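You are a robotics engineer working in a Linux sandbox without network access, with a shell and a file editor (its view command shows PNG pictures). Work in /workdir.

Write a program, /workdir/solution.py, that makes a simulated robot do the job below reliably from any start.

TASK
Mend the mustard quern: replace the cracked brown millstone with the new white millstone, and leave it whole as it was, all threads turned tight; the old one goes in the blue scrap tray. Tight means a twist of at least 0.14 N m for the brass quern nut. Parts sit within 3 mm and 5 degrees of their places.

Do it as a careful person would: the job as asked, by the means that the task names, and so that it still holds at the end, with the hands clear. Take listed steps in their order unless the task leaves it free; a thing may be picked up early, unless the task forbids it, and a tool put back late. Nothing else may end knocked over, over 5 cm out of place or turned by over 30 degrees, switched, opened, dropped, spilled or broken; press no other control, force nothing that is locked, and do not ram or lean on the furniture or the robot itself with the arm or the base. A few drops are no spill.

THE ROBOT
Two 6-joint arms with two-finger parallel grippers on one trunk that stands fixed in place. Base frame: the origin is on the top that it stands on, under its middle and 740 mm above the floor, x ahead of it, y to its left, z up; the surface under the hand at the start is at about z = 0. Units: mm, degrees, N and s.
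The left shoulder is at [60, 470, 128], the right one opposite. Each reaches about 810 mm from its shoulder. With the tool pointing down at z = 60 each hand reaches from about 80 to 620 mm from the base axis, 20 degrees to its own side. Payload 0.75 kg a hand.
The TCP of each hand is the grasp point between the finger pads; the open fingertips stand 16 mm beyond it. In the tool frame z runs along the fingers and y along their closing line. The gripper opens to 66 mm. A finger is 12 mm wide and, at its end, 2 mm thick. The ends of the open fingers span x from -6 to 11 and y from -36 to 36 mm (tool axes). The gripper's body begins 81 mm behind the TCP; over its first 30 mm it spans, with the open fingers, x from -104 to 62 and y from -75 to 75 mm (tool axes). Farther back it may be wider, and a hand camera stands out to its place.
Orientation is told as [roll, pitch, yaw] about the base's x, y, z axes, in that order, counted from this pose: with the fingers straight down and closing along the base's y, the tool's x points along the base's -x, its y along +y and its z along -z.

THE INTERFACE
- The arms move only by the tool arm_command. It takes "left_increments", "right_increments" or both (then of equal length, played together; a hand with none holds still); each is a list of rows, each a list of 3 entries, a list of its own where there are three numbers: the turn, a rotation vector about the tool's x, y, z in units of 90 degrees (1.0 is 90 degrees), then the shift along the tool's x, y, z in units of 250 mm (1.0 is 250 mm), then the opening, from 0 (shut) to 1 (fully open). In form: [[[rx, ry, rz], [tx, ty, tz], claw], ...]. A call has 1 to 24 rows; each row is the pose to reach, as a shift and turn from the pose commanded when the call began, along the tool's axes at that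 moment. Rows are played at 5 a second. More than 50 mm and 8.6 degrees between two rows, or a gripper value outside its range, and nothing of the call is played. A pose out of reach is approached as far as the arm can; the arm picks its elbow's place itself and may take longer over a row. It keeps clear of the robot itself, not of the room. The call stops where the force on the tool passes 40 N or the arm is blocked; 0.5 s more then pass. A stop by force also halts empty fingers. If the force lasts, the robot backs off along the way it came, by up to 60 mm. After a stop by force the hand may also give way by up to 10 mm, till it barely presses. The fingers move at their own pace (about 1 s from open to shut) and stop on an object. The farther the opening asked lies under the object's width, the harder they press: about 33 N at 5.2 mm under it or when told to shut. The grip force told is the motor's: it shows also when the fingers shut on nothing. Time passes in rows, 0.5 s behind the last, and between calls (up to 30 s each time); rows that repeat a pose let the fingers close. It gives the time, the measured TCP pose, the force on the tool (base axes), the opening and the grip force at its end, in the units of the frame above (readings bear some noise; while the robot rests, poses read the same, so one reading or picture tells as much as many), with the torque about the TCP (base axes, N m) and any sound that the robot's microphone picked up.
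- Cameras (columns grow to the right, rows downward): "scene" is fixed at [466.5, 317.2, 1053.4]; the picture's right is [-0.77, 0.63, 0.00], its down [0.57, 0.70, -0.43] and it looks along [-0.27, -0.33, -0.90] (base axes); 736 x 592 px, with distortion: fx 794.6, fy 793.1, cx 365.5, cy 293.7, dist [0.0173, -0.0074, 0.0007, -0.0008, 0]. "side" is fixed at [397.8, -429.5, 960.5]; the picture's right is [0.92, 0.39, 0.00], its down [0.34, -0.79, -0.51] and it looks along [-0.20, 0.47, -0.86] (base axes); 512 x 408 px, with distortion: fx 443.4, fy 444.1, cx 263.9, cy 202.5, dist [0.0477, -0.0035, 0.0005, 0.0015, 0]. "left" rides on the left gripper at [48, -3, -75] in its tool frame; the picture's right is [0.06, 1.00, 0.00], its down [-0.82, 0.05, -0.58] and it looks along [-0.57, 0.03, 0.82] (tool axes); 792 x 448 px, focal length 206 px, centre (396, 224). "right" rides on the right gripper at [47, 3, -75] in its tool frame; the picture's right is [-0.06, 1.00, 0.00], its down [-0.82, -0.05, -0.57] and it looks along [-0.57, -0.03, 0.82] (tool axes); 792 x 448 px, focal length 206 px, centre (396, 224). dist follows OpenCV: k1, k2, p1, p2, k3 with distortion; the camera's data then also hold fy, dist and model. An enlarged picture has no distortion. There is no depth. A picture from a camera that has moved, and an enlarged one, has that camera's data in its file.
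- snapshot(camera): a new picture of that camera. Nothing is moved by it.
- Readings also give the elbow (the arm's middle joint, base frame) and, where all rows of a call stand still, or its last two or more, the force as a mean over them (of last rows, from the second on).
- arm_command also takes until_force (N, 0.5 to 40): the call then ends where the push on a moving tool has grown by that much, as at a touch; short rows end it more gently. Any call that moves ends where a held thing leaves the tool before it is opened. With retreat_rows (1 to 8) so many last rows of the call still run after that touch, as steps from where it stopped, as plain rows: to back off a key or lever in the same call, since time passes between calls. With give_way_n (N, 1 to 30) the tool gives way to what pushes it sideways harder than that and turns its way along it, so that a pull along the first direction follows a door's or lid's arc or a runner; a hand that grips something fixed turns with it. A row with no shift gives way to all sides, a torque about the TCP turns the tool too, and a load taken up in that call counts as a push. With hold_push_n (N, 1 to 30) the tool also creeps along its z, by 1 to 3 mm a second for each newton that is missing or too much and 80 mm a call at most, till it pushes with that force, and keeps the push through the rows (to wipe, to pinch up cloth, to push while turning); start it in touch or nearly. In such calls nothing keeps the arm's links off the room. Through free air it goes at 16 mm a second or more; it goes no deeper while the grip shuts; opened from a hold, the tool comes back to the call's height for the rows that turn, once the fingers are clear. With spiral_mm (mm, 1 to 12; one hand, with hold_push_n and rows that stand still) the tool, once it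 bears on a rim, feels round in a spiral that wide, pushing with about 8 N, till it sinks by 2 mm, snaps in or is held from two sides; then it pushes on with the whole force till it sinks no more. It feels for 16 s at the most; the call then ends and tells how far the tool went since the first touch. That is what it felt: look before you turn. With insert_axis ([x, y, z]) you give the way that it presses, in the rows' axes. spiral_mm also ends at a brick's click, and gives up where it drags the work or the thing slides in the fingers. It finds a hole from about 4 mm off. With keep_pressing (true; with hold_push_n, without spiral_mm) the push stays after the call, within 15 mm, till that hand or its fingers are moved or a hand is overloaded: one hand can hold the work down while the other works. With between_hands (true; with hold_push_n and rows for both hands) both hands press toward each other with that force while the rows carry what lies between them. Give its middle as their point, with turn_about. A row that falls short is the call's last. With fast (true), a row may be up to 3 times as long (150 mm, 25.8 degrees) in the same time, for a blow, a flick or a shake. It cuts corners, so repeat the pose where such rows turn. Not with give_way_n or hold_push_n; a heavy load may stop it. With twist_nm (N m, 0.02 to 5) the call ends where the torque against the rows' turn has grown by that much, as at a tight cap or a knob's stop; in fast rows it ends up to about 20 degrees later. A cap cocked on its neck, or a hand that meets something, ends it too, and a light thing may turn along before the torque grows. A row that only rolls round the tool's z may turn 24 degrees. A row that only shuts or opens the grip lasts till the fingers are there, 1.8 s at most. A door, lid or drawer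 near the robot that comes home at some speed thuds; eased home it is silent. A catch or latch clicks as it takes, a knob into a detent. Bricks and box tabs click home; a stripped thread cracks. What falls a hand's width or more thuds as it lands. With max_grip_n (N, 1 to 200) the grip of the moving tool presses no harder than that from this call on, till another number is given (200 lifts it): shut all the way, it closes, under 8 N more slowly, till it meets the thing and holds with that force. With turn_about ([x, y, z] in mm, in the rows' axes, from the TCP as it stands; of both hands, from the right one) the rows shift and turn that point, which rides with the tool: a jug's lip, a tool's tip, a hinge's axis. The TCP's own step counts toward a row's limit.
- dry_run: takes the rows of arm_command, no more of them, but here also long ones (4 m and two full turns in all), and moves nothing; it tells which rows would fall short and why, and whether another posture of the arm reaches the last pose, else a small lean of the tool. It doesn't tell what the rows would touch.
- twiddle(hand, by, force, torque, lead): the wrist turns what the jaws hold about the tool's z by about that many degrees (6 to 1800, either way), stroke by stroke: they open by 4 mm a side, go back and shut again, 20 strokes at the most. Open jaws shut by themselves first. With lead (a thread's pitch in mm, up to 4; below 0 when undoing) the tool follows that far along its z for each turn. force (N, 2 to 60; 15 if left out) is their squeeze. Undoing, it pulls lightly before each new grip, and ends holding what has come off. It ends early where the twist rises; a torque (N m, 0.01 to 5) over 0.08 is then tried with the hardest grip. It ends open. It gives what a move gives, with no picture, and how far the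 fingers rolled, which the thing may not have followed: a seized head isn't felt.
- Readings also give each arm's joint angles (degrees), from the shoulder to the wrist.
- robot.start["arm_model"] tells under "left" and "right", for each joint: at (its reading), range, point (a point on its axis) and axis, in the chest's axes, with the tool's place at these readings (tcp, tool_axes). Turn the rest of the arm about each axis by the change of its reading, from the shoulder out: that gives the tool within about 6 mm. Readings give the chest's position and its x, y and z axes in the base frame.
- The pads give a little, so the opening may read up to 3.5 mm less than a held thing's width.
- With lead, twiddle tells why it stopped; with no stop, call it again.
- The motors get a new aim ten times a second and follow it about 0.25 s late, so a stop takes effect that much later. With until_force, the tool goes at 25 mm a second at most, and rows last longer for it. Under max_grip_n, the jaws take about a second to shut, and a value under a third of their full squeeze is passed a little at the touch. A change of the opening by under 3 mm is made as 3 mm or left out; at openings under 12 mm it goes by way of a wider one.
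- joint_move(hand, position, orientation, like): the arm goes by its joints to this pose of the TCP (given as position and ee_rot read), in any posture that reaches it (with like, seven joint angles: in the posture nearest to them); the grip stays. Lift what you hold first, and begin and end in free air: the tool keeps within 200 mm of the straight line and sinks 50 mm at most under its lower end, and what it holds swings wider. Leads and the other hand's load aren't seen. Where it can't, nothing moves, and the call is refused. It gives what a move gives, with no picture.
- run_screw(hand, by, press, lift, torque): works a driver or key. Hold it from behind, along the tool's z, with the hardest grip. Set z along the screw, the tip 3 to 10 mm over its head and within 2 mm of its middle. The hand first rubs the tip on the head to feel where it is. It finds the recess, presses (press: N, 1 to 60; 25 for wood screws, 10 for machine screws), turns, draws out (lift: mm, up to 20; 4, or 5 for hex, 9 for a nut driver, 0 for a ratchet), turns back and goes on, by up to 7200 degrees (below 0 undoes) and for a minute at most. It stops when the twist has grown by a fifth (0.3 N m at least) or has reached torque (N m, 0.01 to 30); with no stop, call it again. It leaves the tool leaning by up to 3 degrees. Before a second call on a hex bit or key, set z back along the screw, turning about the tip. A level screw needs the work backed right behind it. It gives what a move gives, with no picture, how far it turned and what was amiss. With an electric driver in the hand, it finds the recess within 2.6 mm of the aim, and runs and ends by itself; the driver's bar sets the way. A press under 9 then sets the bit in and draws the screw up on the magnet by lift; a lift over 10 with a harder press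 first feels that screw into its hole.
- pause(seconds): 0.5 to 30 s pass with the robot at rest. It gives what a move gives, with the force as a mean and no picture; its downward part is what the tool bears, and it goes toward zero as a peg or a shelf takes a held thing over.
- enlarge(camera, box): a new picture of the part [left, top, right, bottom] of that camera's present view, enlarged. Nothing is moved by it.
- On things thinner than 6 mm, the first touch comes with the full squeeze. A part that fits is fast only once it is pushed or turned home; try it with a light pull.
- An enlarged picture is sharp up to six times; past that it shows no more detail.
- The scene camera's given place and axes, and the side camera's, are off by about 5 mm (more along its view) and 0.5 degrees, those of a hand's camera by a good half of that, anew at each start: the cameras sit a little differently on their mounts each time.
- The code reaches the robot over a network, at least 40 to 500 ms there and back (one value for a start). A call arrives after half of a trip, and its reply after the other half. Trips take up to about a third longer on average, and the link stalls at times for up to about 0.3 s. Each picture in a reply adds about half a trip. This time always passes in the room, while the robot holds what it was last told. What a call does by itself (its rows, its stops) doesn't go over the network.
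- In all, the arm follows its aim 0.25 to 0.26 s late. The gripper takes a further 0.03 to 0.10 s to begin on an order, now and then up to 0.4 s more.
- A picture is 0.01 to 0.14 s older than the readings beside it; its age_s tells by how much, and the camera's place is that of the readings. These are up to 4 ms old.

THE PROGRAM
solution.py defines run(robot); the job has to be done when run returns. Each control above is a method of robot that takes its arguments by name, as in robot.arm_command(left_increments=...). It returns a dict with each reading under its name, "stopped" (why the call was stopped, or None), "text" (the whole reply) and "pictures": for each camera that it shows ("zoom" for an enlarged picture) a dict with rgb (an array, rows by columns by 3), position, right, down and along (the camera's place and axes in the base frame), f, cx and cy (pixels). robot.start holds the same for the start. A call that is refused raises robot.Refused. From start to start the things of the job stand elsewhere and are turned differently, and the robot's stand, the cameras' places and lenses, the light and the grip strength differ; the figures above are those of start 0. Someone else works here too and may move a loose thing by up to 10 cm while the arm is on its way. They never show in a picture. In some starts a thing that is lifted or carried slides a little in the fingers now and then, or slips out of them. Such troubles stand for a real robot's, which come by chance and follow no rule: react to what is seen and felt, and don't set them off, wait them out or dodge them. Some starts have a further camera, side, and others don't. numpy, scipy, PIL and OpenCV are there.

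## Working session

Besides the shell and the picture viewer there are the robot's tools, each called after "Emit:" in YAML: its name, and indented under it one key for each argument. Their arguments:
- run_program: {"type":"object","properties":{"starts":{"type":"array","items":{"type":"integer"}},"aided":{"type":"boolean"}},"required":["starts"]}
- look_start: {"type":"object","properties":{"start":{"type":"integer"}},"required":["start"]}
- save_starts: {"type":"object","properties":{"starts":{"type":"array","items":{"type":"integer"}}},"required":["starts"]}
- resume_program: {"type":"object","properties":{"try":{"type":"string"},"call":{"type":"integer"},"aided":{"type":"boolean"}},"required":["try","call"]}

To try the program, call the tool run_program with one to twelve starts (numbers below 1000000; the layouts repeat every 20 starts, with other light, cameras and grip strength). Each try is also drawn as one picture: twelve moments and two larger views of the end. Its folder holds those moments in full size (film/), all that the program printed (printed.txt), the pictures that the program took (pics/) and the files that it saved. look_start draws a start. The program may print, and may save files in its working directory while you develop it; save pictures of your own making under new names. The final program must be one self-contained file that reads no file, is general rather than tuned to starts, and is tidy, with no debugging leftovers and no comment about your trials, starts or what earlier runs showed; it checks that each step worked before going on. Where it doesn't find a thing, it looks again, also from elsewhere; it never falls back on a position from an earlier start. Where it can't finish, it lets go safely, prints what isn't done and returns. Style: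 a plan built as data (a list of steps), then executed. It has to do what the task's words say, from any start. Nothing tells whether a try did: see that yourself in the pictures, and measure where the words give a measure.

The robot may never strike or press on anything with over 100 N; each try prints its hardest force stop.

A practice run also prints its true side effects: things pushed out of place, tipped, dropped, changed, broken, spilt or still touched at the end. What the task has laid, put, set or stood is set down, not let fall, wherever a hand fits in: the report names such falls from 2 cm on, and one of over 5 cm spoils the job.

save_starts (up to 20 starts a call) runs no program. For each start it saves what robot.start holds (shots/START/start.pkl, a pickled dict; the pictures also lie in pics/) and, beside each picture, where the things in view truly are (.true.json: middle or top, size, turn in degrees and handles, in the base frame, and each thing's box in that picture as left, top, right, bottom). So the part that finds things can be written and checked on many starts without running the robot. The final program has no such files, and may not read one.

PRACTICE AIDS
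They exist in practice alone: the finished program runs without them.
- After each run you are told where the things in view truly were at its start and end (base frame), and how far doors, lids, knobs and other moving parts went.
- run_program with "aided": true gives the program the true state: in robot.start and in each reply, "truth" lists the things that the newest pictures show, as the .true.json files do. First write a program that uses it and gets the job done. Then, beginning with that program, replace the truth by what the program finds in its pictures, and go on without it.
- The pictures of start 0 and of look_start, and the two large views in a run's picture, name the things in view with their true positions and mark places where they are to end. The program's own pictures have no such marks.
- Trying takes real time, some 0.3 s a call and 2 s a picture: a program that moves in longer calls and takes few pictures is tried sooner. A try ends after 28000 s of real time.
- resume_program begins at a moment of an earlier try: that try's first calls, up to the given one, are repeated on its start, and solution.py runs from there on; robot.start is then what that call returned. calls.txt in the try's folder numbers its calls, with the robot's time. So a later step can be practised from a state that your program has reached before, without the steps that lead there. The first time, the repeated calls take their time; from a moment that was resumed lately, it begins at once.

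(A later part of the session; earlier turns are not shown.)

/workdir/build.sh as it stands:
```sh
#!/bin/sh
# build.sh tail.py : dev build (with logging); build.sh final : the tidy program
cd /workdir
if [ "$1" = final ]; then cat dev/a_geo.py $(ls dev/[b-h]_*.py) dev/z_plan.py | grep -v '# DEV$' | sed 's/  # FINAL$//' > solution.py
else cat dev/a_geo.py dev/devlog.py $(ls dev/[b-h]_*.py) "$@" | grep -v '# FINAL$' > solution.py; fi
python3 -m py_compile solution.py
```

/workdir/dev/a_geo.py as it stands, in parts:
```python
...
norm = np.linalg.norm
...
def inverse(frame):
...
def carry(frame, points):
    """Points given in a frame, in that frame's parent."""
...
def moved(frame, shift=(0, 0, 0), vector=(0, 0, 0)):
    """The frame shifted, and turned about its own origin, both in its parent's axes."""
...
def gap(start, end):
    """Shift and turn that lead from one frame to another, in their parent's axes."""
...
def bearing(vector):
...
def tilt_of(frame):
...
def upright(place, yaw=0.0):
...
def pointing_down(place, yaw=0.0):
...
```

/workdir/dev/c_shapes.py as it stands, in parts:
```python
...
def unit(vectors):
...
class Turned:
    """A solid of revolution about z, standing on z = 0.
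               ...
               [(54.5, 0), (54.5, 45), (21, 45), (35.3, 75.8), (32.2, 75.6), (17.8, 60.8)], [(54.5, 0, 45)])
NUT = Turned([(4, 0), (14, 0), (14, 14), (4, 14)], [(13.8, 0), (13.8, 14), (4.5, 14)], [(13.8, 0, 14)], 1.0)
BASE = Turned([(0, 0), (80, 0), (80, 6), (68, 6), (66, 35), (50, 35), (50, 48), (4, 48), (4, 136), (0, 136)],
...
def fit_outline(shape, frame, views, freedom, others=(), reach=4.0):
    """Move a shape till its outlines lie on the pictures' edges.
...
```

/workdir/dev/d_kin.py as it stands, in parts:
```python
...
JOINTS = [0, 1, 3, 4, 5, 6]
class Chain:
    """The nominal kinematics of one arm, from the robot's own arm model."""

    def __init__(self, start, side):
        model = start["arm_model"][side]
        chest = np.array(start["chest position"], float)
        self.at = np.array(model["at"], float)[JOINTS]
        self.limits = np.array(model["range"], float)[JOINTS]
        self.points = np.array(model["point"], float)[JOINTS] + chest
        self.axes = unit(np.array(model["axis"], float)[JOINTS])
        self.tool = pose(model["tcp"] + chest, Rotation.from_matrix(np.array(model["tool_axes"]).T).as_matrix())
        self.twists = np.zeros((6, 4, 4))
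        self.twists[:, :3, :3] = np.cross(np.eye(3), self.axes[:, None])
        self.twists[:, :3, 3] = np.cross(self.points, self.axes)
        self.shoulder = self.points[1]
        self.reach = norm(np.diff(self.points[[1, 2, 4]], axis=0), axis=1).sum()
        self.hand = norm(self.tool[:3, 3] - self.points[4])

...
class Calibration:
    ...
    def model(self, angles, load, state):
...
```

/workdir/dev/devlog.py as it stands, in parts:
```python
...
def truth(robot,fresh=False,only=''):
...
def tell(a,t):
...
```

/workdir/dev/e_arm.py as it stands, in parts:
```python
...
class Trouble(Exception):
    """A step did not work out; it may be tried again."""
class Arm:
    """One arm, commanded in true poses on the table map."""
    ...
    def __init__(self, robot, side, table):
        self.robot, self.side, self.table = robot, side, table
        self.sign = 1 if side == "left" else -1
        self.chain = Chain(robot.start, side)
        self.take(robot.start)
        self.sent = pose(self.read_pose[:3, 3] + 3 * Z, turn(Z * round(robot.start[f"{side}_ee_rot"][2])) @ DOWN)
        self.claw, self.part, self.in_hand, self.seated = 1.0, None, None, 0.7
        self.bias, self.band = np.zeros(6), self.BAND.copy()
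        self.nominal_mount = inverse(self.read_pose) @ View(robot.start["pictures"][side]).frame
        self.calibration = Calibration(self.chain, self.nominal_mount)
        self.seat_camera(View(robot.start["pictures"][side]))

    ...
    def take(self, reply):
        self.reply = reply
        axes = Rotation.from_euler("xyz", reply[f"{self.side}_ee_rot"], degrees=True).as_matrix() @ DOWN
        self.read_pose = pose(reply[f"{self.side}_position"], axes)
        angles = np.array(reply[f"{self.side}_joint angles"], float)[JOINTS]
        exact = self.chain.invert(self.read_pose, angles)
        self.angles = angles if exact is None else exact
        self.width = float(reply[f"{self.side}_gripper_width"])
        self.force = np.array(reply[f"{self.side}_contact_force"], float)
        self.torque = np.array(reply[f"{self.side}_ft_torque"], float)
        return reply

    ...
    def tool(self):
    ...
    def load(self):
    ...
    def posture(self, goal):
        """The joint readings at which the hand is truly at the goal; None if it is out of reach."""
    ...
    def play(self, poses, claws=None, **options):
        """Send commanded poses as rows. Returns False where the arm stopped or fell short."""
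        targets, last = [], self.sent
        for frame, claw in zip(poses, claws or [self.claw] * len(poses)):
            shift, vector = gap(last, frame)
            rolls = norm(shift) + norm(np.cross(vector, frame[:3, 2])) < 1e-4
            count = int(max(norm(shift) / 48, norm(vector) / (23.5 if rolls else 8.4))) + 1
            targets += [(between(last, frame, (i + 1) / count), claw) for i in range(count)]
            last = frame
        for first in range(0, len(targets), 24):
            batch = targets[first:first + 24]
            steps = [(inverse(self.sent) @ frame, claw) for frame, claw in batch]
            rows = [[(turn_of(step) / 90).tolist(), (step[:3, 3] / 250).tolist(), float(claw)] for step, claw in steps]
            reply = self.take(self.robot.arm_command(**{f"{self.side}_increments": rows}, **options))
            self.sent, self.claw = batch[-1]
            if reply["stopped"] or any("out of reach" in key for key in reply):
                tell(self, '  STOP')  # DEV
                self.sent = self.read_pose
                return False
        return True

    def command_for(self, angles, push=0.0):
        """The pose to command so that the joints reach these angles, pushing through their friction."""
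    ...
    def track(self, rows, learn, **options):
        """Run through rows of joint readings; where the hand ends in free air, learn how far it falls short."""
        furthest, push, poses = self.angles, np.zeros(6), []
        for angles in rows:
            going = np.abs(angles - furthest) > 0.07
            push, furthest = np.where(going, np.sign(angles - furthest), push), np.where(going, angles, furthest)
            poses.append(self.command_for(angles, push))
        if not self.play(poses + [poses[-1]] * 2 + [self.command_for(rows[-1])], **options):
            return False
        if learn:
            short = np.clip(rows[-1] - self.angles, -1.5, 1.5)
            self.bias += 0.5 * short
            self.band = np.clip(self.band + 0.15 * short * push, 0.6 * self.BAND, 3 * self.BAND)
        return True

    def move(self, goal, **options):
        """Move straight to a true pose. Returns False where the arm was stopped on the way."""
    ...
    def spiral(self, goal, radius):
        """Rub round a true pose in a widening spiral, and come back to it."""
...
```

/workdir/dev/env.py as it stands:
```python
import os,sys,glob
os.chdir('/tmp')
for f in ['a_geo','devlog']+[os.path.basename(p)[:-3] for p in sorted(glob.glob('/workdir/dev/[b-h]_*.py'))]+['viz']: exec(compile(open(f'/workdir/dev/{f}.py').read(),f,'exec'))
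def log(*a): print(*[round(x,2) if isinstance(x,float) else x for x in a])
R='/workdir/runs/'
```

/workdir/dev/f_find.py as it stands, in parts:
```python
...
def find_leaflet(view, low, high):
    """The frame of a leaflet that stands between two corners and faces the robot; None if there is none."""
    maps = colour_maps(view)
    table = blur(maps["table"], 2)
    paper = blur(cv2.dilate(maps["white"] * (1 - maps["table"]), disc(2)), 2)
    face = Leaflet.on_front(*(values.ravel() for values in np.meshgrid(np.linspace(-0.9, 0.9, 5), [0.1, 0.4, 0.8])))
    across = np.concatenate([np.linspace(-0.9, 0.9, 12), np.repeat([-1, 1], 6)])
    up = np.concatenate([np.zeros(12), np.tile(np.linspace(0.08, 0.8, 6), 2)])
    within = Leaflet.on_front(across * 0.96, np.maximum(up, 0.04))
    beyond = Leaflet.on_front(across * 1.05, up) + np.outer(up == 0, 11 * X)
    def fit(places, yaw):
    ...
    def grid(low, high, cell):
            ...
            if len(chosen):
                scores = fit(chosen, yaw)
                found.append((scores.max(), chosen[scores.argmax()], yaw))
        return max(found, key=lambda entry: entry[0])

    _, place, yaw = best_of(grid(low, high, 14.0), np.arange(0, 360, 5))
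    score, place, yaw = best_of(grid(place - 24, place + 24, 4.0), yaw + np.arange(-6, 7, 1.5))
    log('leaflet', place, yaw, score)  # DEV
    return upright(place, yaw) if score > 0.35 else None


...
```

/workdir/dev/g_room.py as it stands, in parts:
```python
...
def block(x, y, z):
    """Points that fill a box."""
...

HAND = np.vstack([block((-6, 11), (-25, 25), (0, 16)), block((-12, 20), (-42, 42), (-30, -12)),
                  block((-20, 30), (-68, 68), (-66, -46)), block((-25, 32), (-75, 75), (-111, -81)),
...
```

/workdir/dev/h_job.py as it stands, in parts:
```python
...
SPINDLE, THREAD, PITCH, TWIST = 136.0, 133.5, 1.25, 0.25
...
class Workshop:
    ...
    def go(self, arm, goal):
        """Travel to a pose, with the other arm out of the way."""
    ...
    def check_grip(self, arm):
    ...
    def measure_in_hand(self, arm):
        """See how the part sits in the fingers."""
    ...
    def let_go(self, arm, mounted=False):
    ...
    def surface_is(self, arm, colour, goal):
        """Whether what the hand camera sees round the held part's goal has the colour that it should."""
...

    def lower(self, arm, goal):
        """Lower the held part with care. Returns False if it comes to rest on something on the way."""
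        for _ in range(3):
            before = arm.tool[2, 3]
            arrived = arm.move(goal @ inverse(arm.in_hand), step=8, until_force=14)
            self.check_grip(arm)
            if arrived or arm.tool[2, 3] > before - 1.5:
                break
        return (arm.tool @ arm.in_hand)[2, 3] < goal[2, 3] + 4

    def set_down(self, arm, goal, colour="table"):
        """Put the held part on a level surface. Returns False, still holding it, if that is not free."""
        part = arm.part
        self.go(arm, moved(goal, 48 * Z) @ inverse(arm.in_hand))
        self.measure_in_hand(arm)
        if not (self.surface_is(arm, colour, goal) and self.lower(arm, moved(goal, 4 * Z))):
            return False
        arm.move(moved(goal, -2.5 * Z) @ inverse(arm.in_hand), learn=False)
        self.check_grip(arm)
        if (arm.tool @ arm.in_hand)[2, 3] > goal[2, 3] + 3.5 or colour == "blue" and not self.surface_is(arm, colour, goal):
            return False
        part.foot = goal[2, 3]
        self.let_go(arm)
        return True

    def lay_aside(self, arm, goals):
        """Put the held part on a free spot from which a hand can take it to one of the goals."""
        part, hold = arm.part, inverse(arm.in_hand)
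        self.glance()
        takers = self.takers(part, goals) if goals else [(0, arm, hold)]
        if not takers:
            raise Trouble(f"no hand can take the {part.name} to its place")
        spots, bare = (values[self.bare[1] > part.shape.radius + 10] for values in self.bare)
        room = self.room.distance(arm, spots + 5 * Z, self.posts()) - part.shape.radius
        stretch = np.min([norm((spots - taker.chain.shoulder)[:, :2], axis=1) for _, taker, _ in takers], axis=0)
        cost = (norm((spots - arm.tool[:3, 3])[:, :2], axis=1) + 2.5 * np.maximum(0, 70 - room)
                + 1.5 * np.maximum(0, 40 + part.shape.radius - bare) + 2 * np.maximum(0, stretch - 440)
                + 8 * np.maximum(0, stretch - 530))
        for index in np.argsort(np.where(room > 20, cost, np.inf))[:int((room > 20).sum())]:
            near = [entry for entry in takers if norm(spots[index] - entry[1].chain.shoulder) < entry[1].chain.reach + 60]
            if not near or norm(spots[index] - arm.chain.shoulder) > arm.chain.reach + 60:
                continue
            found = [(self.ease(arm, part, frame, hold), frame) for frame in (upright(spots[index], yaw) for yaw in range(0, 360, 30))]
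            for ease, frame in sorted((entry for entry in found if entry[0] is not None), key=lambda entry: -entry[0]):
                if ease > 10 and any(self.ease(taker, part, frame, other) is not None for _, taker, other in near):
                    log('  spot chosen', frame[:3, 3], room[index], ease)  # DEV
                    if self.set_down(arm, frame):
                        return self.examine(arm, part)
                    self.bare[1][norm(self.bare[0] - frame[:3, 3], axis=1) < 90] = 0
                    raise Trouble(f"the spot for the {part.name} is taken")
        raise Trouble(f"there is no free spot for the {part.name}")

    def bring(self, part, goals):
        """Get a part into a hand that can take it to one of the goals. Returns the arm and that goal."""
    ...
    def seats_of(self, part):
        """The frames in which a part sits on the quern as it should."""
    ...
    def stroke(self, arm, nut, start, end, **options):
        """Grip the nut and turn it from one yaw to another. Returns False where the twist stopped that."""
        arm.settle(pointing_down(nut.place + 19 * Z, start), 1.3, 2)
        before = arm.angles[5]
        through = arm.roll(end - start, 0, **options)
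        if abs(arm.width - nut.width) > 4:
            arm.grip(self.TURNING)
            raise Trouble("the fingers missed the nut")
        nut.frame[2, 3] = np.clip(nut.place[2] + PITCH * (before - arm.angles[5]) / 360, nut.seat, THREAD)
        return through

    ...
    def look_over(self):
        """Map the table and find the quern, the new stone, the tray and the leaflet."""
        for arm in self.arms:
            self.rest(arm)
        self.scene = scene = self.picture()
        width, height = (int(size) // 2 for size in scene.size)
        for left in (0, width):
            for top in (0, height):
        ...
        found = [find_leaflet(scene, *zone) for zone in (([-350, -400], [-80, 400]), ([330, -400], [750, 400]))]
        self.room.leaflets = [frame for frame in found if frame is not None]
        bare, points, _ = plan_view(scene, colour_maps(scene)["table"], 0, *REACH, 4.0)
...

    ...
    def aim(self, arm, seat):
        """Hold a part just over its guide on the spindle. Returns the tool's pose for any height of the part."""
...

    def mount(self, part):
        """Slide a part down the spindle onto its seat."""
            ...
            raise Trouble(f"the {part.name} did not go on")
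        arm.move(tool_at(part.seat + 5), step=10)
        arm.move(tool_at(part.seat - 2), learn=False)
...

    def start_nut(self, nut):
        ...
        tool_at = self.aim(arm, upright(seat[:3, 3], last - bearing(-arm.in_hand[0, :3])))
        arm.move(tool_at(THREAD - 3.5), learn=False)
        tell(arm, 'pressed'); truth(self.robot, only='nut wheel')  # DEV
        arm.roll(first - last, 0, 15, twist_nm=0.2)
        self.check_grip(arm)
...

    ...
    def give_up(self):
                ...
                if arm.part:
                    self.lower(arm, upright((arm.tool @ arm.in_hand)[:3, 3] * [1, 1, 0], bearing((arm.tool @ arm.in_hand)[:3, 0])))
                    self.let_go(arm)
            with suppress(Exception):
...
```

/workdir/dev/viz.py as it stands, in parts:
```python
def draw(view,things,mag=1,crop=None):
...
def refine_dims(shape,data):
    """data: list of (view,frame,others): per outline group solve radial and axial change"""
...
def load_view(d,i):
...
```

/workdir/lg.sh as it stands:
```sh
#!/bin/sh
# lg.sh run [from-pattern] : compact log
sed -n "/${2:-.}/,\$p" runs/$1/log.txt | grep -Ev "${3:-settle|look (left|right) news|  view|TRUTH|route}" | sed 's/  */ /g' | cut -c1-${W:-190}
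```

```bash
cd /workdir; sed -n '/unscrew the nut/,$p' runs/021_start3/log.txt | head -12 | cut -c1-250; grep -m1 'lies on the row' runs/021_start6/log.txt | cut -c150-; grep -m1 'lies on the row' runs/021_start3/log.txt | cut -c150-; grep -m1 'passed its limit' runs/021_start4/log.txt | cut -c150-; sed -n '/start the nut/,$p' runs/021_start4/log.txt | grep -m1 -B3 -A3 STOP | cut -c1-200; for n in 1 5; do echo == $n; W=170 ./lg.sh 021_start$n . 'settle|look (left|right) news|route|  spot [bhcws]|view|TRUTH|pulled|stroke|reach|knob|examine|STATE|surface'; done
```

```text
##### unscrew the nut
  route 0 1 (0, 0, 0) 12.0
  look left news [-0.42  0.06 -0.01  0.03 -0.01 -0.  ] 0.77 [249.     0.98   0.42   0.69] rest [-0.2   0.06 -0.02] [ 0.02  0.   -0.  ]
  view 5
    settle 51.9 [ 0.15 -1.45  3.54] [-0.3  -0.11 -0.1 ] F [-0.1 -1.   1.1] b [-0.23 -0.62 -0.28  0.25 -0.31  0.09]
    settle 53.7 [-0.45  0.62 -1.66] [ 0.01 -0.03 -0.01] F [-1.   0.9 -1.5] b [-0.25 -0.57 -0.52  0.26 -0.12  0.07]
pulled 58.2 tool [170.67  21.64 145.93] w 25.1 33.4 F [  0.8  -3.8 -16.9] [-0.23, 0.05, -0.09] 
  TRUTH WHL 168,19,122 y-78 t0 | NUT 168,20,134 y137 t0 |
    settle 64.5 [ 0.45  0.34 -0.66] [ 0.18  0.09 -0.01] F [ 0.6 -3.5  0.6] b [-0.21 -0.62 -0.5   0.24 -0.18  0.11]
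pulled 69.2 tool [170.86  22.84 146.04] w 25.1 33.4 F [  1.4  -3.1 -15.5] [-0.21, 0.01, -0.04] 
  TRUTH WHL 168,19,122 y-78 t0 | NUT 168,20,135 y4 t0 |
    settle 75.5 [-0.05 -0.16 -0.07] [-0.05  0.06 -0.11] F [ 0.3 -0.5 -0.4] b [-0.2  -0.63 -0.5   0.21 -0.16  0.18]
by as much as was asked; the commanded pose now lies on the row's line, as far along as the tool got stopped in row 4 (left hand): the force on the tool changed by as much as was asked; the commanded pose now lies on the row's line, as far along as the tool got
anged by as much as was asked; the commanded pose now lies on the row's line, as far along as the tool got stopped in row 11 (left hand): the force on the tool changed by as much as was asked; the commanded pose now lies on the row's line, as far along as the tool got
its limit at 40 N (the readings are from after the stop); the commanded pose is now the measured one stops so far: 1, the hardest at 40 N stopped in row 7 (right hand): the force on the tool passed its limit at 40 N (the readings are from after the stop); the commanded pose is now the measured one
  TRUTH NEW 182,-71,69 y150 t0 | COV 182,-71,73 y90 t0 | WHL 182,-69,122 y90 t0 | NUT 184,-69,150 y24 t3 | OLD 249,136,25 y90 t0 |
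pressed 579.7 tool [185.41 -61.71 153.  ] w 25.0 32.9 F [0.5 2.  4.9] [-0.16, 0.11, -0.01] 
  TRUTH WHL 182,-69,122 y90 t0 | NUT 184,-69,144 y24 t2 |
  STOP 582.1 tool [183.52 -61.82 151.9 ] w 25.0 33.0 F [1.2 0.8 0.3] [0.06, -0.05, 0.02] stopped in row 7 (right hand): the force on the tool passed its limit at 40 N (the readings are from after the 
pulled 583.5 tool [183.05 -63.21 158.89] w 25.0 33.0 F [-0.2 -2.1 -3.3] [0.1, -0.08, 0.0]  stops so far: 1, the hardest at 40 N
  TRUTH WHL 182,-69,122 y90 t0 | NUT 181,-72,149 y-33 t4 |
!!! TROUBLE the thread did not take the nut 
== 1
seat left [-0.98 0.96 -0.74] [-0. 0. -0.] 0.96
seat right [ 1.97 1.19 -0.95] [ 0. -0. -0.] 0.96
##### look over the table
leaflet [-182. 206. 0.] 3.0 0.36612847
leaflet [568. -40. 0.] 173.0 0.95071566
##### measure the quern
 quern [258.73 -74.09 125.19] 0.93 [258.78 -74.08 89.63] -90.26 0.78 -46.67 173.33
##### unscrew the nut
 in hand brass nut [-1.53 -0.39 19.76] [-0.35 2.83 0.01] 0.99
##### lay the nut aside
 in hand brass nut [-1.76 -0.39 20.44] [ 1.25 -0.38 -0. ] 1.0
letting go 165.5 tool [ 89.7 -160.16 18.87] w 25.1 32.9 F [-1.1 -1.2 -0.8] [0.13, -0.05, 0.02] 
##### take the hand wheel off
gripped 183.2 tool [258.29 -73.18 124.5 ] w 29.4 33.1 F [1.1 2.2 0.7] [-0.14, 0.03, 0.03] 
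 in hand hand wheel [-1.61 -0.64 35.13] [0.72 0.74 0. ] 0.84
 in hand hand wheel [-1.55 -0.62 34.75] [ 0.11 -0.71 -0. ] 0.86
letting go 198.9 tool [ 108.99 -260.1 34.51] w 29.4 33.0 F [0. 1. 0.5] [-0.07, 0.03, -0.06] 
##### take the cover off
gripped 220.1 tool [259.77 -70.81 106.93] w 25.1 0.2 F [1.9 2.4 1.2] [-0.11, -0.1, 0.05] 
 in hand cover [ 3.69 -0.54 71.97] [-0.77 0.7 0. ] 0.98
 in hand cover [ 3.7 -0.59 72.06] [-0.39 -0.34 0. ] 0.98
letting go 239.0 tool [ -12.97 -158.47 73.02] w 25.4 0.0 F [-0.8 0. 4.9] [-0.57, -0.11, 0.0] 
##### put the cracked millstone in the scrap tray
gripped 263.6 tool [259.83 -71.09 92.02] w 26.7 33.2 F [-1.2 -1.3 -0.1] [0.07, -0.15, -0.02] 
 in hand cracked millstone [ 1.58 -0.66 45.31] [ 0.21 -0.07 0. ] 0.96
 in hand cracked millstone [ 2.06 -0.55 50.12] [ 0.08 0.65 -0. ] 0.99
letting go 279.9 tool [ 303.44 -257.97 52.96] w 25.7 33.0 F [-1.4 0.1 -1.8] [-0.14, -0.2, -0.03] 
##### put the white millstone on
gripped 311.6 tool [337.87 159.48 46.05] w 26.7 33.4 F [ 2.6 -2.1 -0.5] [0.03, -0.01, 0.01] 
 in hand white millstone [16.81 0.09 43.11] [-0.28 0.76 0. ] 0.95
 in hand white millstone [18.04 -0.02 42.77] [ 2.68 2.03 -0.01] 0.97
over 329.4 tool [256.79 -72.12 186.08] w 25.7 33.7 F [-0.7 2.5 -7.5] [-0.1, 0.0, 0.01] 
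entered 331.3 tool [257.29 -73.07 179.83] w 25.7 33.5 F [ 1.3 -1.9 -2.1] [0.14, 0.07, 0.02] 
entered 338.6 tool [256.88 -72.79 173.75] w 25.7 33.5 F [ 1.4 -4.6 -5. ] [0.08, 0.01, 0.01] 
letting go 344.1 tool [257.41 -71.73 94.43] w 25.7 32.9 F [ 0.3 -0.1 -6. ] [-0.22, -0.11, -0.02] 
##### put the cover back
gripped 379.6 tool [ -11.98 -158.96 73.62] w 26.0 0.1 F [ 0.6 0.3 -0.4] [-0.06, -0.05, 0.02] 
 in hand cover [ 2.39 0.02 73.33] [-0.42 -0.42 0. ] 0.98
 in hand cover [ 2.39 -0.03 73.37] [ 0.07 0.37 -0. ] 0.97
over 398.7 tool [259.06 -72.52 150.94] w 26.4 0.1 F [ 0.7 1.7 -1.6] [0.1, -0.14, -0.01] 
entered 400.7 tool [258.43 -73.17 141.66] w 26.4 0.1 F [ 0. 0.5 -1.9] [0.0, 0.08, -0.01] 
letting go 404.8 tool [258.77 -72.01 108.85] w 26.4 0.1 F [2.2 3. 1.2] [-0.19, 0.13, -0.01] 
##### put the hand wheel back
gripped 422.1 tool [ 111.65 -259.47 35.81] w 29.4 32.9 F [ 0.4 2.6 -0.3] [-0.04, 0.03, -0.02] 
 in hand hand wheel [-1.35 -0.38 35.9 ] [ 1.6 -0.31 0.01] 0.84
 in hand hand wheel [-1.36 -0.55 36.12] [-1.13 0.7 -0.01] 0.84
over 440.8 tool [258.4 -75.44 175.78] w 29.4 33.1 F [ 2. 2.2 -1.6] [-0.08, 0.08, -0.02] 
entered 442.8 tool [257.95 -74.71 165.46] w 29.4 33.4 F [-0.5 1.6 -2.3] [0.12, -0.07, -0.01] 
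letting go 447.4 tool [257.77 -74.21 125.94] w 29.4 33.0 F [ 2. 2.1 -2.6] [0.09, -0.13, -0.02] 
##### start the nut on its thread
gripped 467.8 tool [ 90.3 -160.67 17.35] w 24.8 32.9 F [0.6 2.5 0.2] [-0.12, 0.0, 0.06] 
 in hand brass nut [-2.83 -0.49 18.78] [3.52 0.46 0.01] 1.0
 in hand brass nut [-2.72 -0.65 18.69] [ 0.54 -0.94 0. ] 1.0
over 488.7 tool [260.52 -74.43 159.73] w 24.8 33.0 F [-0.2 -0.5 -1.9] [0.14, -0.11, 0.0] 
pressed 490.7 tool [259.86 -74.08 150.66] w 25.1 32.8 F [0.4 0.8 0.7] [0.08, -0.07, -0.02] 
##### turn the nut tight
 STOP 599.7 tool [256.17 -75.2 145.26] w 25.1 33.0 F [-1.3 -1.1 -0.7] [0.02, -0.02, -0.17] stopped in row 15 (right hand): the torque grew by the amount asked; the comman
 nip 0.04 [0.17 0.24 0.26]
 nut height [258.73 -74.09 126.17]
 nut seen [258.83 -74.22 124.92] 0.9
##### take the hands away
== 5
seat left [-0.76 -3.08 -1.18] [0. 0. 0.] 1.0
seat right [-1.75 -0.79 -0.96] [ 0. -0. 0.] 1.0
##### look over the table
leaflet [-214. 12. 0.] 5.0 1.0552202
leaflet [ 572. -106. 0.] 180.0 0.43914735
##### measure the quern
 quern [129.53 -27.47 125.56] 0.94 [129.64 -27.23 90.46] 90.25 0.83 -68.98 131.02
##### unscrew the nut
 in hand brass nut [-2.45 -0.19 21.8 ] [-1.92 0.88 0.01] 0.89
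##### lay the nut aside
 in hand brass nut [-2.46 -0.03 21.84] [ 1.01 0.89 -0. ] 0.94
letting go 270.3 tool [ 208.48 -202.41 20.1 ] w 25.0 32.3 F [-1.4 -0.5 -1.6] [0.05, -0.03, 0.0] 
##### take the hand wheel off
gripped 290.6 tool [129.61 -27.23 124.14] w 27.8 33.3 F [-0.4 2.4 0.4] [-0.09, 0.02, 0.03] 
 in hand hand wheel [-1.78 -0.21 33.91] [-0.75 -0.47 0. ] 0.86
 in hand hand wheel [-2.04 -0.45 34.24] [-0.04 -0.08 0. ] 0.83
letting go 306.6 tool [ 329.74 -141.1 34.32] w 27.8 33.4 F [0.5 0.4 1.2] [-0.15, 0.0, 0.02] 
##### take the cover off
gripped 329.1 tool [132.19 -26.08 108.49] w 25.3 0.1 F [-0.7 -1.1 -2.9] [0.17, 0.01, 0.03] 
 in hand cover [ 3.78 -0.14 72.71] [-0.86 0.44 0. ] 0.98
 in hand cover [ 3.72 -0.13 72.74] [ 0.83 -0.19 0. ] 0.99
letting go 346.8 tool [ 132.13 -276.95 73. ] w 25.6 0.0 F [-1.4 -3. 5.1] [-0.02, -0.14, -0.01] 
##### put the cracked millstone in the scrap tray
gripped 388.9 tool [131.15 -28.45 92.76] w 26.6 33.3 F [-0.3 0.6 -0.2] [-0.18, 0.06, 0.04] 
 in hand cracked millstone [-1.78 -0.48 47.3 ] [-0.89 -1.64 -0.01] 0.96
 in hand cracked millstone [-1.31 -0.38 47.14] [ 0.2 -0.08 0. ] 0.97
letting go 406.1 tool [244.8 195.61 50.82] w 25.6 32.7 F [-1.5 0.5 -1.7] [-0.28, 0.04, 0.01] 
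##### put the white millstone on
gripped 432.1 tool [ 6.97 -191.92 44.26] w 26.6 33.6 F [-0.7 2.1 3.7] [-0.38, -0.12, -0.06] 
 in hand white millstone [ 2.12 -0.01 44.67] [-0.83 0.14 -0. ] 0.97
 in hand white millstone [ 2.13 0.02 44.68] [-0.39 -0.2 -0. ] 0.96
over 449.1 tool [131.35 -27.74 184.05] w 26.6 33.2 F [-0.7 -2.2 -6.7] [0.09, 0.01, 0.0] 
entered 451.2 tool [131.04 -27.2 175.71] w 26.6 32.6 F [ 0.1 -2. -6.7] [0.08, -0.06, -0.03] 
letting go 456.9 tool [131.72 -28.25 93.28] w 25.6 33.4 F [-0.4 -4.6 -6.7] [0.09, -0.03, 0.02] 
##### put the cover back
gripped 480.1 tool [ 132. -276.15 73.82] w 26.2 0.1 F [ 0.6 1.5 -0.9] [0.01, -0.01, 0.0] 
 in hand cover [ 3.84 -0.01 73.37] [-0.35 0.3 0. ] 0.99
 in hand cover [ 4.05 -0.21 73.42] [-0.49 0.02 0. ] 0.99
over 501.8 tool [132.02 -26.36 151.32] w 26.6 0.0 F [ 0.3 -3.5 -3.2] [0.06, 0.04, 0.0] 
entered 503.9 tool [132.2 -25.7 141.35] w 26.6 0.1 F [-0.1 -0.1 -2.9] [0.15, 0.04, 0.01] 
letting go 508.2 tool [133.43 -24.72 109.37] w 26.6 0.0 F [0.3 4.4 5.5] [-0.52, -0.14, 0.02] 
##### put the hand wheel back
gripped 528.7 tool [ 330.37 -138.38 35.89] w 27.8 33.1 F [3.2 3.4 2. ] [-0.07, 0.13, 0.01] 
 in hand hand wheel [-1.39 -0.53 36.15] [-0.13 -0.85 0. ] 0.87
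 in hand hand wheel [-1.15 -0.24 35.82] [0.09 0.43 0. ] 0.91
over 539.5 tool [128.38 -28.48 175.16] w 27.8 33.3 F [ 0.4 4.9 -0.7] [-0.15, 0.05, -0.02] 
entered 541.5 tool [128.57 -28.81 163.51] w 27.8 33.3 F [ 0.8 1.4 -4.2] [0.2, -0.03, -0.02] 
letting go 545.8 tool [128.81 -28.6 126.05] w 27.5 33.2 F [ 0. 1.3 -2.5] [-0.01, 0.04, 0.01] 
##### start the nut on its thread
gripped 564.6 tool [ 209.27 -200.17 18.52] w 26.6 32.7 F [-0.6 -0.4 0.3] [0.12, -0.03, -0.03] 
 in hand brass nut [-0.9 -0.06 20.48] [ 2.69 -1.92 0.04] 1.0
 in hand brass nut [-0.94 -0.13 20.55] [-0.2 0.07 0. ] 1.0
over 583.0 tool [129.28 -27.58 161.3 ] w 26.6 33.0 F [0.5 0.2 0.1] [-0.14, 0.07, -0.03] 
pressed 585.0 tool [130.18 -27.93 152.57] w 25.0 33.1 F [-0.3 -3.6 -2.5] [0.01, 0.02, 0.0] 
##### turn the nut tight
 STOP 737.8 tool [128.81 -28.16 144.96] w 25.0 33.5 F [-1.1 -2.7 0.3] [0.15, -0.01, -0.15] stopped in row 4 (right hand): the torque grew by the amount asked; the command
 nip 0.05 [0.07 0.15 0.21 0.18 0.21 0.22 0.18 0.29]
 nut height [129.53 -27.47 126. ]
 nut seen [129.91 -27.4 125.04] 0.97
##### take the hands away
```

```bash
cd /workdir
cat > /tmp/n1.py <<'E'
exec(open('/workdir/dev/env.py').read())
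import re
ims=[];data=[]
for run in (1,2,3,4,5,6):
    d=R+f'021_start{run}';L=open(d+'/log.txt').read().split('\n');v=0
    for l in L:
        m=re.match(r'\s+view (\d+)',l)
        if m: v=int(m.group(1))
        m=re.match(r'\s+(reach|examine) brass nut \[(.*?)\]',l)
        if m:
            p=np.array(m.group(2).split(),float);view=load_view(d,v)
            fr,sh=fit_outline(NUT,upright([p[0],p[1],0]),[view],[3,3,0,0,0,0])
            fr2,sh2=fit_outline(NUT,fr,[view],[3,3,5,0,0,0])
            print(run,v,m.group(1),'dist %.0f'%norm(view.place-p),'free z %.1f'%fr2[2,3],round(sh,2),round(sh2,2))
            data.append((view,fr,[]))
            if len(ims)<12 and m.group(1)=='reach': ims.append(draw(view,[(NUT,fr)],5,420))
refine_dims(NUT,data)
cv2.imwrite('/tmp/m.png',grid(ims[:8],4))
E
python3 /tmp/n1.py
```

```text
1 9 examine dist 154 free z -2.2 0.87 0.88
1 52 examine dist 151 free z -1.7 0.86 0.86
1 53 reach dist 122 free z -1.6 0.84 0.9
1 54 reach dist 104 free z -2.0 0.78 0.93
2 9 examine dist 150 free z -4.1 0.76 0.87
2 52 examine dist 156 free z -3.9 0.79 0.88
2 53 reach dist 124 free z -2.4 0.7 0.82
2 54 reach dist 105 free z -1.9 0.69 0.81
4 9 examine dist 158 free z -4.0 0.97 0.97
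4 50 examine dist 152 free z -3.5 0.94 0.97
4 51 reach dist 124 free z -2.3 0.77 0.94
4 52 reach dist 106 free z -1.7 0.76 0.88
5 9 examine dist 154 free z -2.5 0.92 0.99
5 52 examine dist 153 free z -2.1 0.93 0.94
5 53 reach dist 124 free z -1.3 0.83 0.9
5 54 reach dist 106 free z -0.9 0.81 0.9
6 9 examine dist 157 free z -3.0 0.95 0.97
6 58 examine dist 155 free z -3.0 0.92 0.95
6 59 reach dist 124 free z -2.0 0.92 0.96
6 60 reach dist 108 free z -2.3 0.81 0.97
    0 789 dr,dz [-0.7 -0. ] near 0.91 w 0.60
    1 1720 dr,dz [-0.1 -0.3] near 1.00 w 1.11
    2 560 dr,dz [-0.3 -0.3] near 1.00 w 1.35
    3 280 dr,dz [-0.5 -0. ] near 1.00 w 1.03
    4 280 dr,dz [-0.4 -0. ] near 1.00 w 1.00
```

View /tmp/m.png

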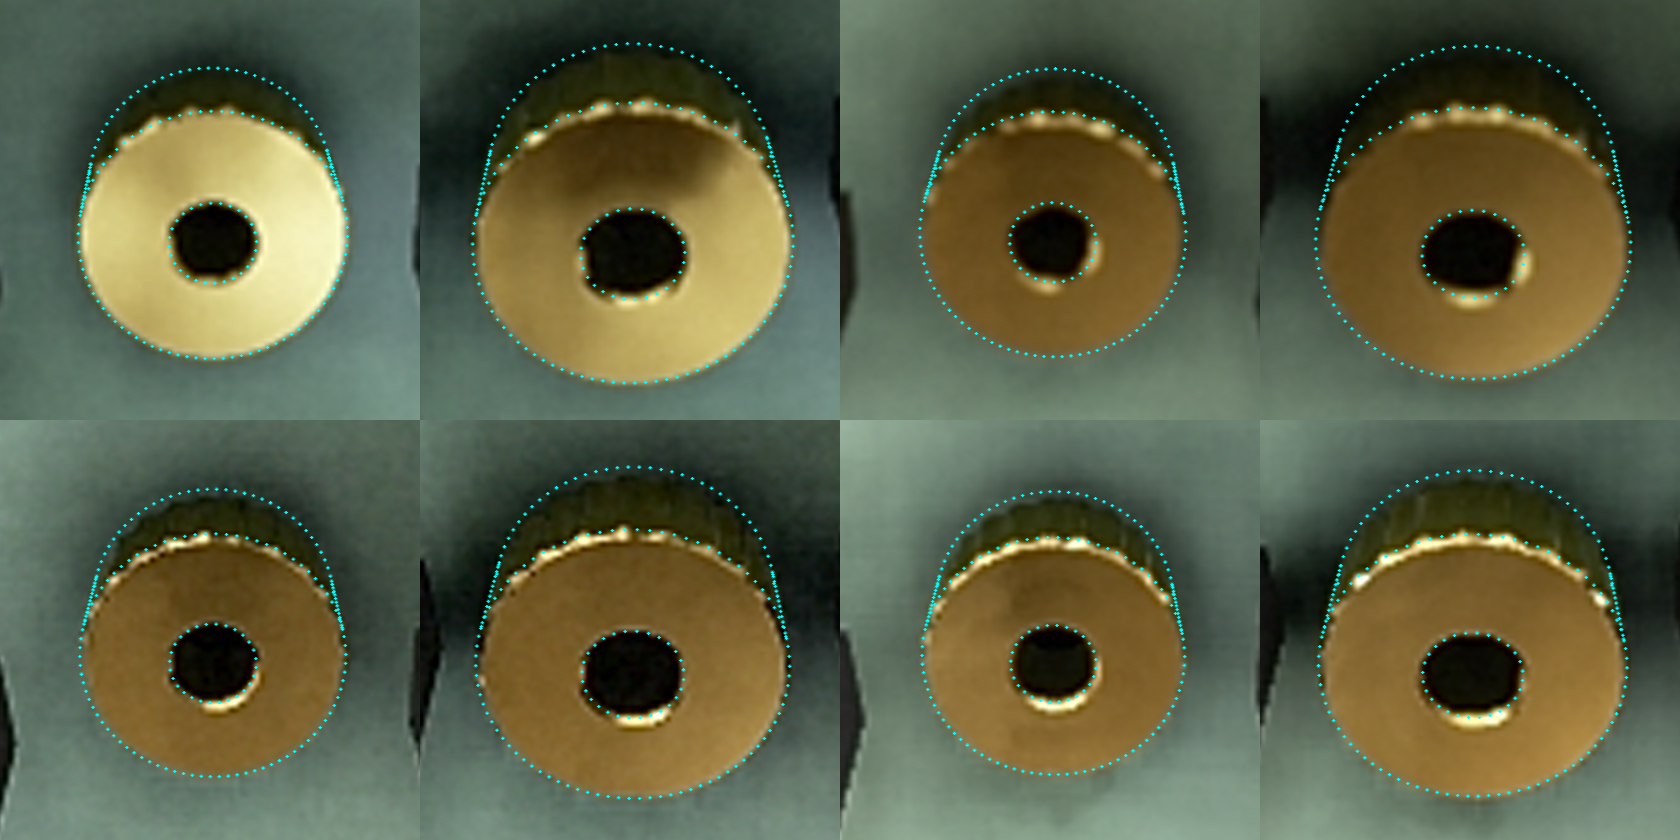

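```bash
cd /workdir; python3 - <<'E'
p='dev/c_shapes.py';s=open(p).read()
s=s.replace("NUT = Turned([(4, 0), (14, 0), (14, 14), (4, 14)], [(13.8, 0), (13.8, 14), (4.5, 14)], [(13.8, 0, 14)], 1.0)",
"NUT = Turned([(4, 0), (13.5, 0), (13.5, 14), (4, 14)], [(13.2, 0.2), (13.6, 13.7), (4.2, 13.7)], [(13.4, 0, 14)], 1.0)")
open(p,'w').write(s)

p='dev/d_kin.py';s=open(p).read()
s=s.replace('''    """The nominal kinematics of one arm, from the robot's own arm model."""
''','''    """The nominal kinematics of one arm, from the robot's own arm model; mirrored joints are counted like the others."""
''')
s=s.replace('''        self.at = np.array(model["at"], float)[JOINTS]
''','''        self.sense = np.where([True, False, False, True, False, True], np.sign(model["axis"][0][2]), 1.0)
        self.at = np.array(model["at"], float)[JOINTS] * self.sense
''')
s=s.replace('''self.axes = unit(np.array(model["axis"], float)[JOINTS])''','''self.axes = unit(np.array(model["axis"], float)[JOINTS]) * self.sense[:, None]''')
open(p,'w').write(s)

p='dev/e_arm.py';s=open(p).read()
s=s.replace('''joint angles"], float)[JOINTS]
''','''joint angles"], float)[JOINTS] * self.chain.sense
''')
s=s.replace("self.bias, self.band = np.zeros(6), self.BAND.copy()","self.bias, self.band, self.adrift = np.zeros(6), self.BAND.copy(), False")
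s=s.replace('''                self.sent = self.read_pose
                return False
''','''                self.sent, self.adrift = self.read_pose, True
                return False
''')
s=s.replace('''            self.sent, self.claw = batch[-1]
''','''            self.sent, self.claw = batch[-1]
            held_truth(self)  # DEV
''')
s=s.replace('''        if learn:
            short =''','''        if learn and self.adrift:
            log('  resync', *gap(self.sent, self.command_for(self.angles)))  # DEV
            self.sent, self.adrift = self.command_for(self.angles), False
        elif learn:
            short =''')
s=s.replace('''        """Run through rows of joint readings; where the hand ends in free air, learn how far it falls short."""''',
'''        """Run through rows of joint readings.

        Where the hand ends in free air, learn how far the joints fall short or, after a stop, what is commanded.
        """''')
open(p,'w').write(s)

p='dev/devlog.py';s=open(p).read()
s+='''def held_truth(a):
    if not a.part: return
    key={'brass nut':'bra','hand wheel':'red','cover':'yel','cracked millstone':'cra','white millstone':'new'}[a.part.name]
    for t in a.reply.get('truth',[]):
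        if t['name'].startswith(key):
            f=a.tool@a.in_hand; c=carry(f,Z*a.part.shape.height/2)
            log('    held',a.reply['time_s'],'z %.0f'%f[2,3],'true-est',(np.array(t['centre'])-c).round(0),'tilt',t['tilt'],'%.0f'%tilt_of(f),'w',a.width)
'''
open(p,'w').write(s)

p='dev/h_job.py';s=open(p).read()
old=s[s.index("    def lower(self, arm, goal):"):s.index("    def lay_aside(self, arm, goals):")]
new='''    def set_down(self, arm, goal, colour="table"):
        """Put the held part on a level surface. Returns False, still holding it, if that is not free."""
        part, level = arm.part, goal[2, 3]
        self.go(arm, moved(goal, 48 * Z) @ inverse(arm.in_hand))
        self.measure_in_hand(arm)
        if not self.surface_is(arm, colour, goal):
            return False
        lowest = carry(goal @ inverse(arm.in_hand), FINGERTIPS)[:, 2].min()
        goal = moved(goal, max(0, level + 1.5 - lowest) * Z)
        for height in (12, 3):
            arrived = arm.move(moved(goal, height * Z) @ inverse(arm.in_hand), step=10, learn=height > 5)
            self.check_grip(arm)
            if not arrived:
                return False
        arm.move(moved(goal, -2.5 * Z) @ inverse(arm.in_hand), learn=False)
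        self.check_grip(arm)
        if (arm.tool @ arm.in_hand)[2, 3] > goal[2, 3] + 8 or colour == "blue" and not self.surface_is(arm, colour, goal):
            return False
        part.foot = level
        self.let_go(arm)
        return True

'''
s=s.replace(old,new)
s=s.replace('''                    self.lower(arm, upright((arm.tool @ arm.in_hand)[:3, 3] * [1, 1, 0], bearing((arm.tool @ arm.in_hand)[:3, 0])))
''','''                    arm.move(moved(arm.tool, -(arm.tool @ arm.in_hand)[2, 3] * Z), step=5, learn=False, until_force=20)
''')
s=s.replace("nut.place + 19 * Z, start","nut.place + 20 * Z, start")
old=s[s.index("    def mount(self, part):"):s.index("        arm.move(tool_at(part.seat + 5), step=10)")]
new='''    def enter(self, arm, tool_at, bottom, inside):
        """Lower the held part toward a height; while it stays above the height that shows it inside, rub it round."""
        part = arm.part
        for radius in (0, 3, 5):
            if radius:
                arm.spiral(tool_at(part.entry - 4), radius)
            arm.move(tool_at(bottom), learn=False)
            self.check_grip(arm)
            tell(arm, 'entered %.1f' % (arm.tool @ arm.in_hand)[2, 3]); truth(self.robot)  # DEV
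            if (arm.tool @ arm.in_hand)[2, 3] < inside:
                return True
        return False

    def mount(self, part):
        """Slide a part down the spindle onto its seat."""
        arm, seat = self.bring(part, self.seats_of(part))
        tool_at = self.aim(arm, seat)
        if not self.enter(arm, tool_at, part.entry - 8, part.entry - 3):
            arm.move(tool_at(SPINDLE + 13), learn=False)
            raise Trouble(f"the {part.name} did not go on")
'''
s=s.replace(old,new)
s=s.replace('''        arm.move(tool_at(THREAD - 3.5), learn=False)
        tell(arm, 'pressed'); truth(self.robot, only='nut wheel')  # DEV
''','''        self.enter(arm, tool_at, THREAD - 4, (THREAD + SPINDLE) / 2)
''')
s=s.replace('''        self.room.leaflets = [frame for frame in found if frame is not None]''','''        self.room.leaflets = [frame for frame, fit in found if fit >= np.clip(max(fit for _, fit in found), 0.35, 0.6)]''')
open(p,'w').write(s)
p='dev/f_find.py';s=open(p).read()
s=s.replace("    return upright(place, yaw) if score > 0.35 else None","    return upright(place, yaw), score")
s=s.replace('''"""The frame of a leaflet that stands between two corners and faces the robot; None if there is none."""''','''"""The likeliest frame of a leaflet that stands between two corners and faces the robot, and its fit."""''')
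open(p,'w').write(s)
p='dev/g_room.py';s=open(p).read()
s=s.replace("HAND = np.vstack(","FINGERTIPS = block((-2, 9), (-15, 15), (15, 16))\nHAND = np.vstack(")
open(p,'w').write(s)
E
./build.sh dev/z_plan.py; python3 /tmp/n1.py | tail -25; cat > /tmp/n2.py <<'E'
exec(open('/workdir/dev/env.py').read())
import pickle
class Rb: pass
for n in (0,3):
    r=Rb(); r.start=pickle.load(open(f'/workdir/shots/{n}/start.pkl','rb'))
    for side in ('left','right'):
        a=Arm(r,side,None); print(side,a.angles,a.posture(pointing_down([200,a.sign*50,150],a.sign*-60)),a.posture(pointing_down([200,a.sign*50,150],a.sign*-60+30)))
E
python3 /tmp/n2.py
```

```text
1 9 examine dist 154 free z 0.8 0.9 0.9
1 52 examine dist 151 free z 1.1 0.89 0.88
1 53 reach dist 122 free z 0.6 0.93 0.91
1 54 reach dist 104 free z 0.7 0.97 0.96
2 9 examine dist 150 free z -1.1 0.95 0.97
2 52 examine dist 156 free z -0.7 0.94 0.94
2 53 reach dist 124 free z -0.3 0.95 0.95
2 54 reach dist 105 free z -0.2 0.89 0.91
4 9 examine dist 158 free z -0.5 0.99 0.99
4 50 examine dist 152 free z -0.2 0.98 0.98
4 51 reach dist 124 free z 0.1 0.96 0.96
4 52 reach dist 106 free z 0.2 0.93 0.93
5 9 examine dist 154 free z 0.8 0.99 0.99
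5 52 examine dist 153 free z 1.0 0.96 0.95
5 53 reach dist 124 free z 1.1 0.95 0.94
5 54 reach dist 106 free z 0.9 0.97 0.99
6 9 examine dist 157 free z 0.2 0.98 0.98
6 58 examine dist 155 free z -0.0 0.97 0.96
6 59 reach dist 124 free z 0.4 0.94 0.94
6 60 reach dist 108 free z -0.1 0.99 0.99
    0 724 dr,dz [-0.4 -0.8] near 0.94 w 0.71
    1 1700 dr,dz [0.1 0. ] near 1.00 w 1.12
    2 520 dr,dz [ 0. -0.] near 1.00 w 1.41
    3 280 dr,dz [-0.1  0. ] near 1.00 w 1.12
    4 280 dr,dz [-0.1 -0. ] near 1.00 w 1.06
seat left [ 2.39 -3.35  2.69] [ 0.  0. -0.] 0.97
left [ -0.09  -2.91  82.65   0.1  101.11   0.07] [-71.57  17.4   81.57  -0.01  81.08 -11.53] [-71.57  17.4   81.57  -0.03  81.07 -41.52]
seat right [ 0.67  0.67 -0.6 ] [ 0.  0. -0.] 1.0
right [ 37.78  -3.83  82.33   0.08 102.25  37.55] [71.56 17.37 81.6   0.01 81.07 11.51] [ 71.57  17.37  81.61  -0.01  81.07 -18.47]
seat left [-0.38  0.01 -1.33] [ 0. -0. -0.] 1.0
left [-50.38   9.68  65.53   0.03 105.68 -50.03] [-71.57  17.4   81.57  -0.01  81.08 -11.53] [-71.57  17.39  81.57  -0.03  81.07 -41.52]
seat right [-0.02 -0.65  2.08] [ 0. -0. -0.] 0.92
right [ 60.96  23.62  44.78   0.09 112.57  60.74] [71.58 17.35 81.64  0.01 81.05 11.53] [ 71.59  17.35  81.65  -0.01  81.05 -18.46]
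```

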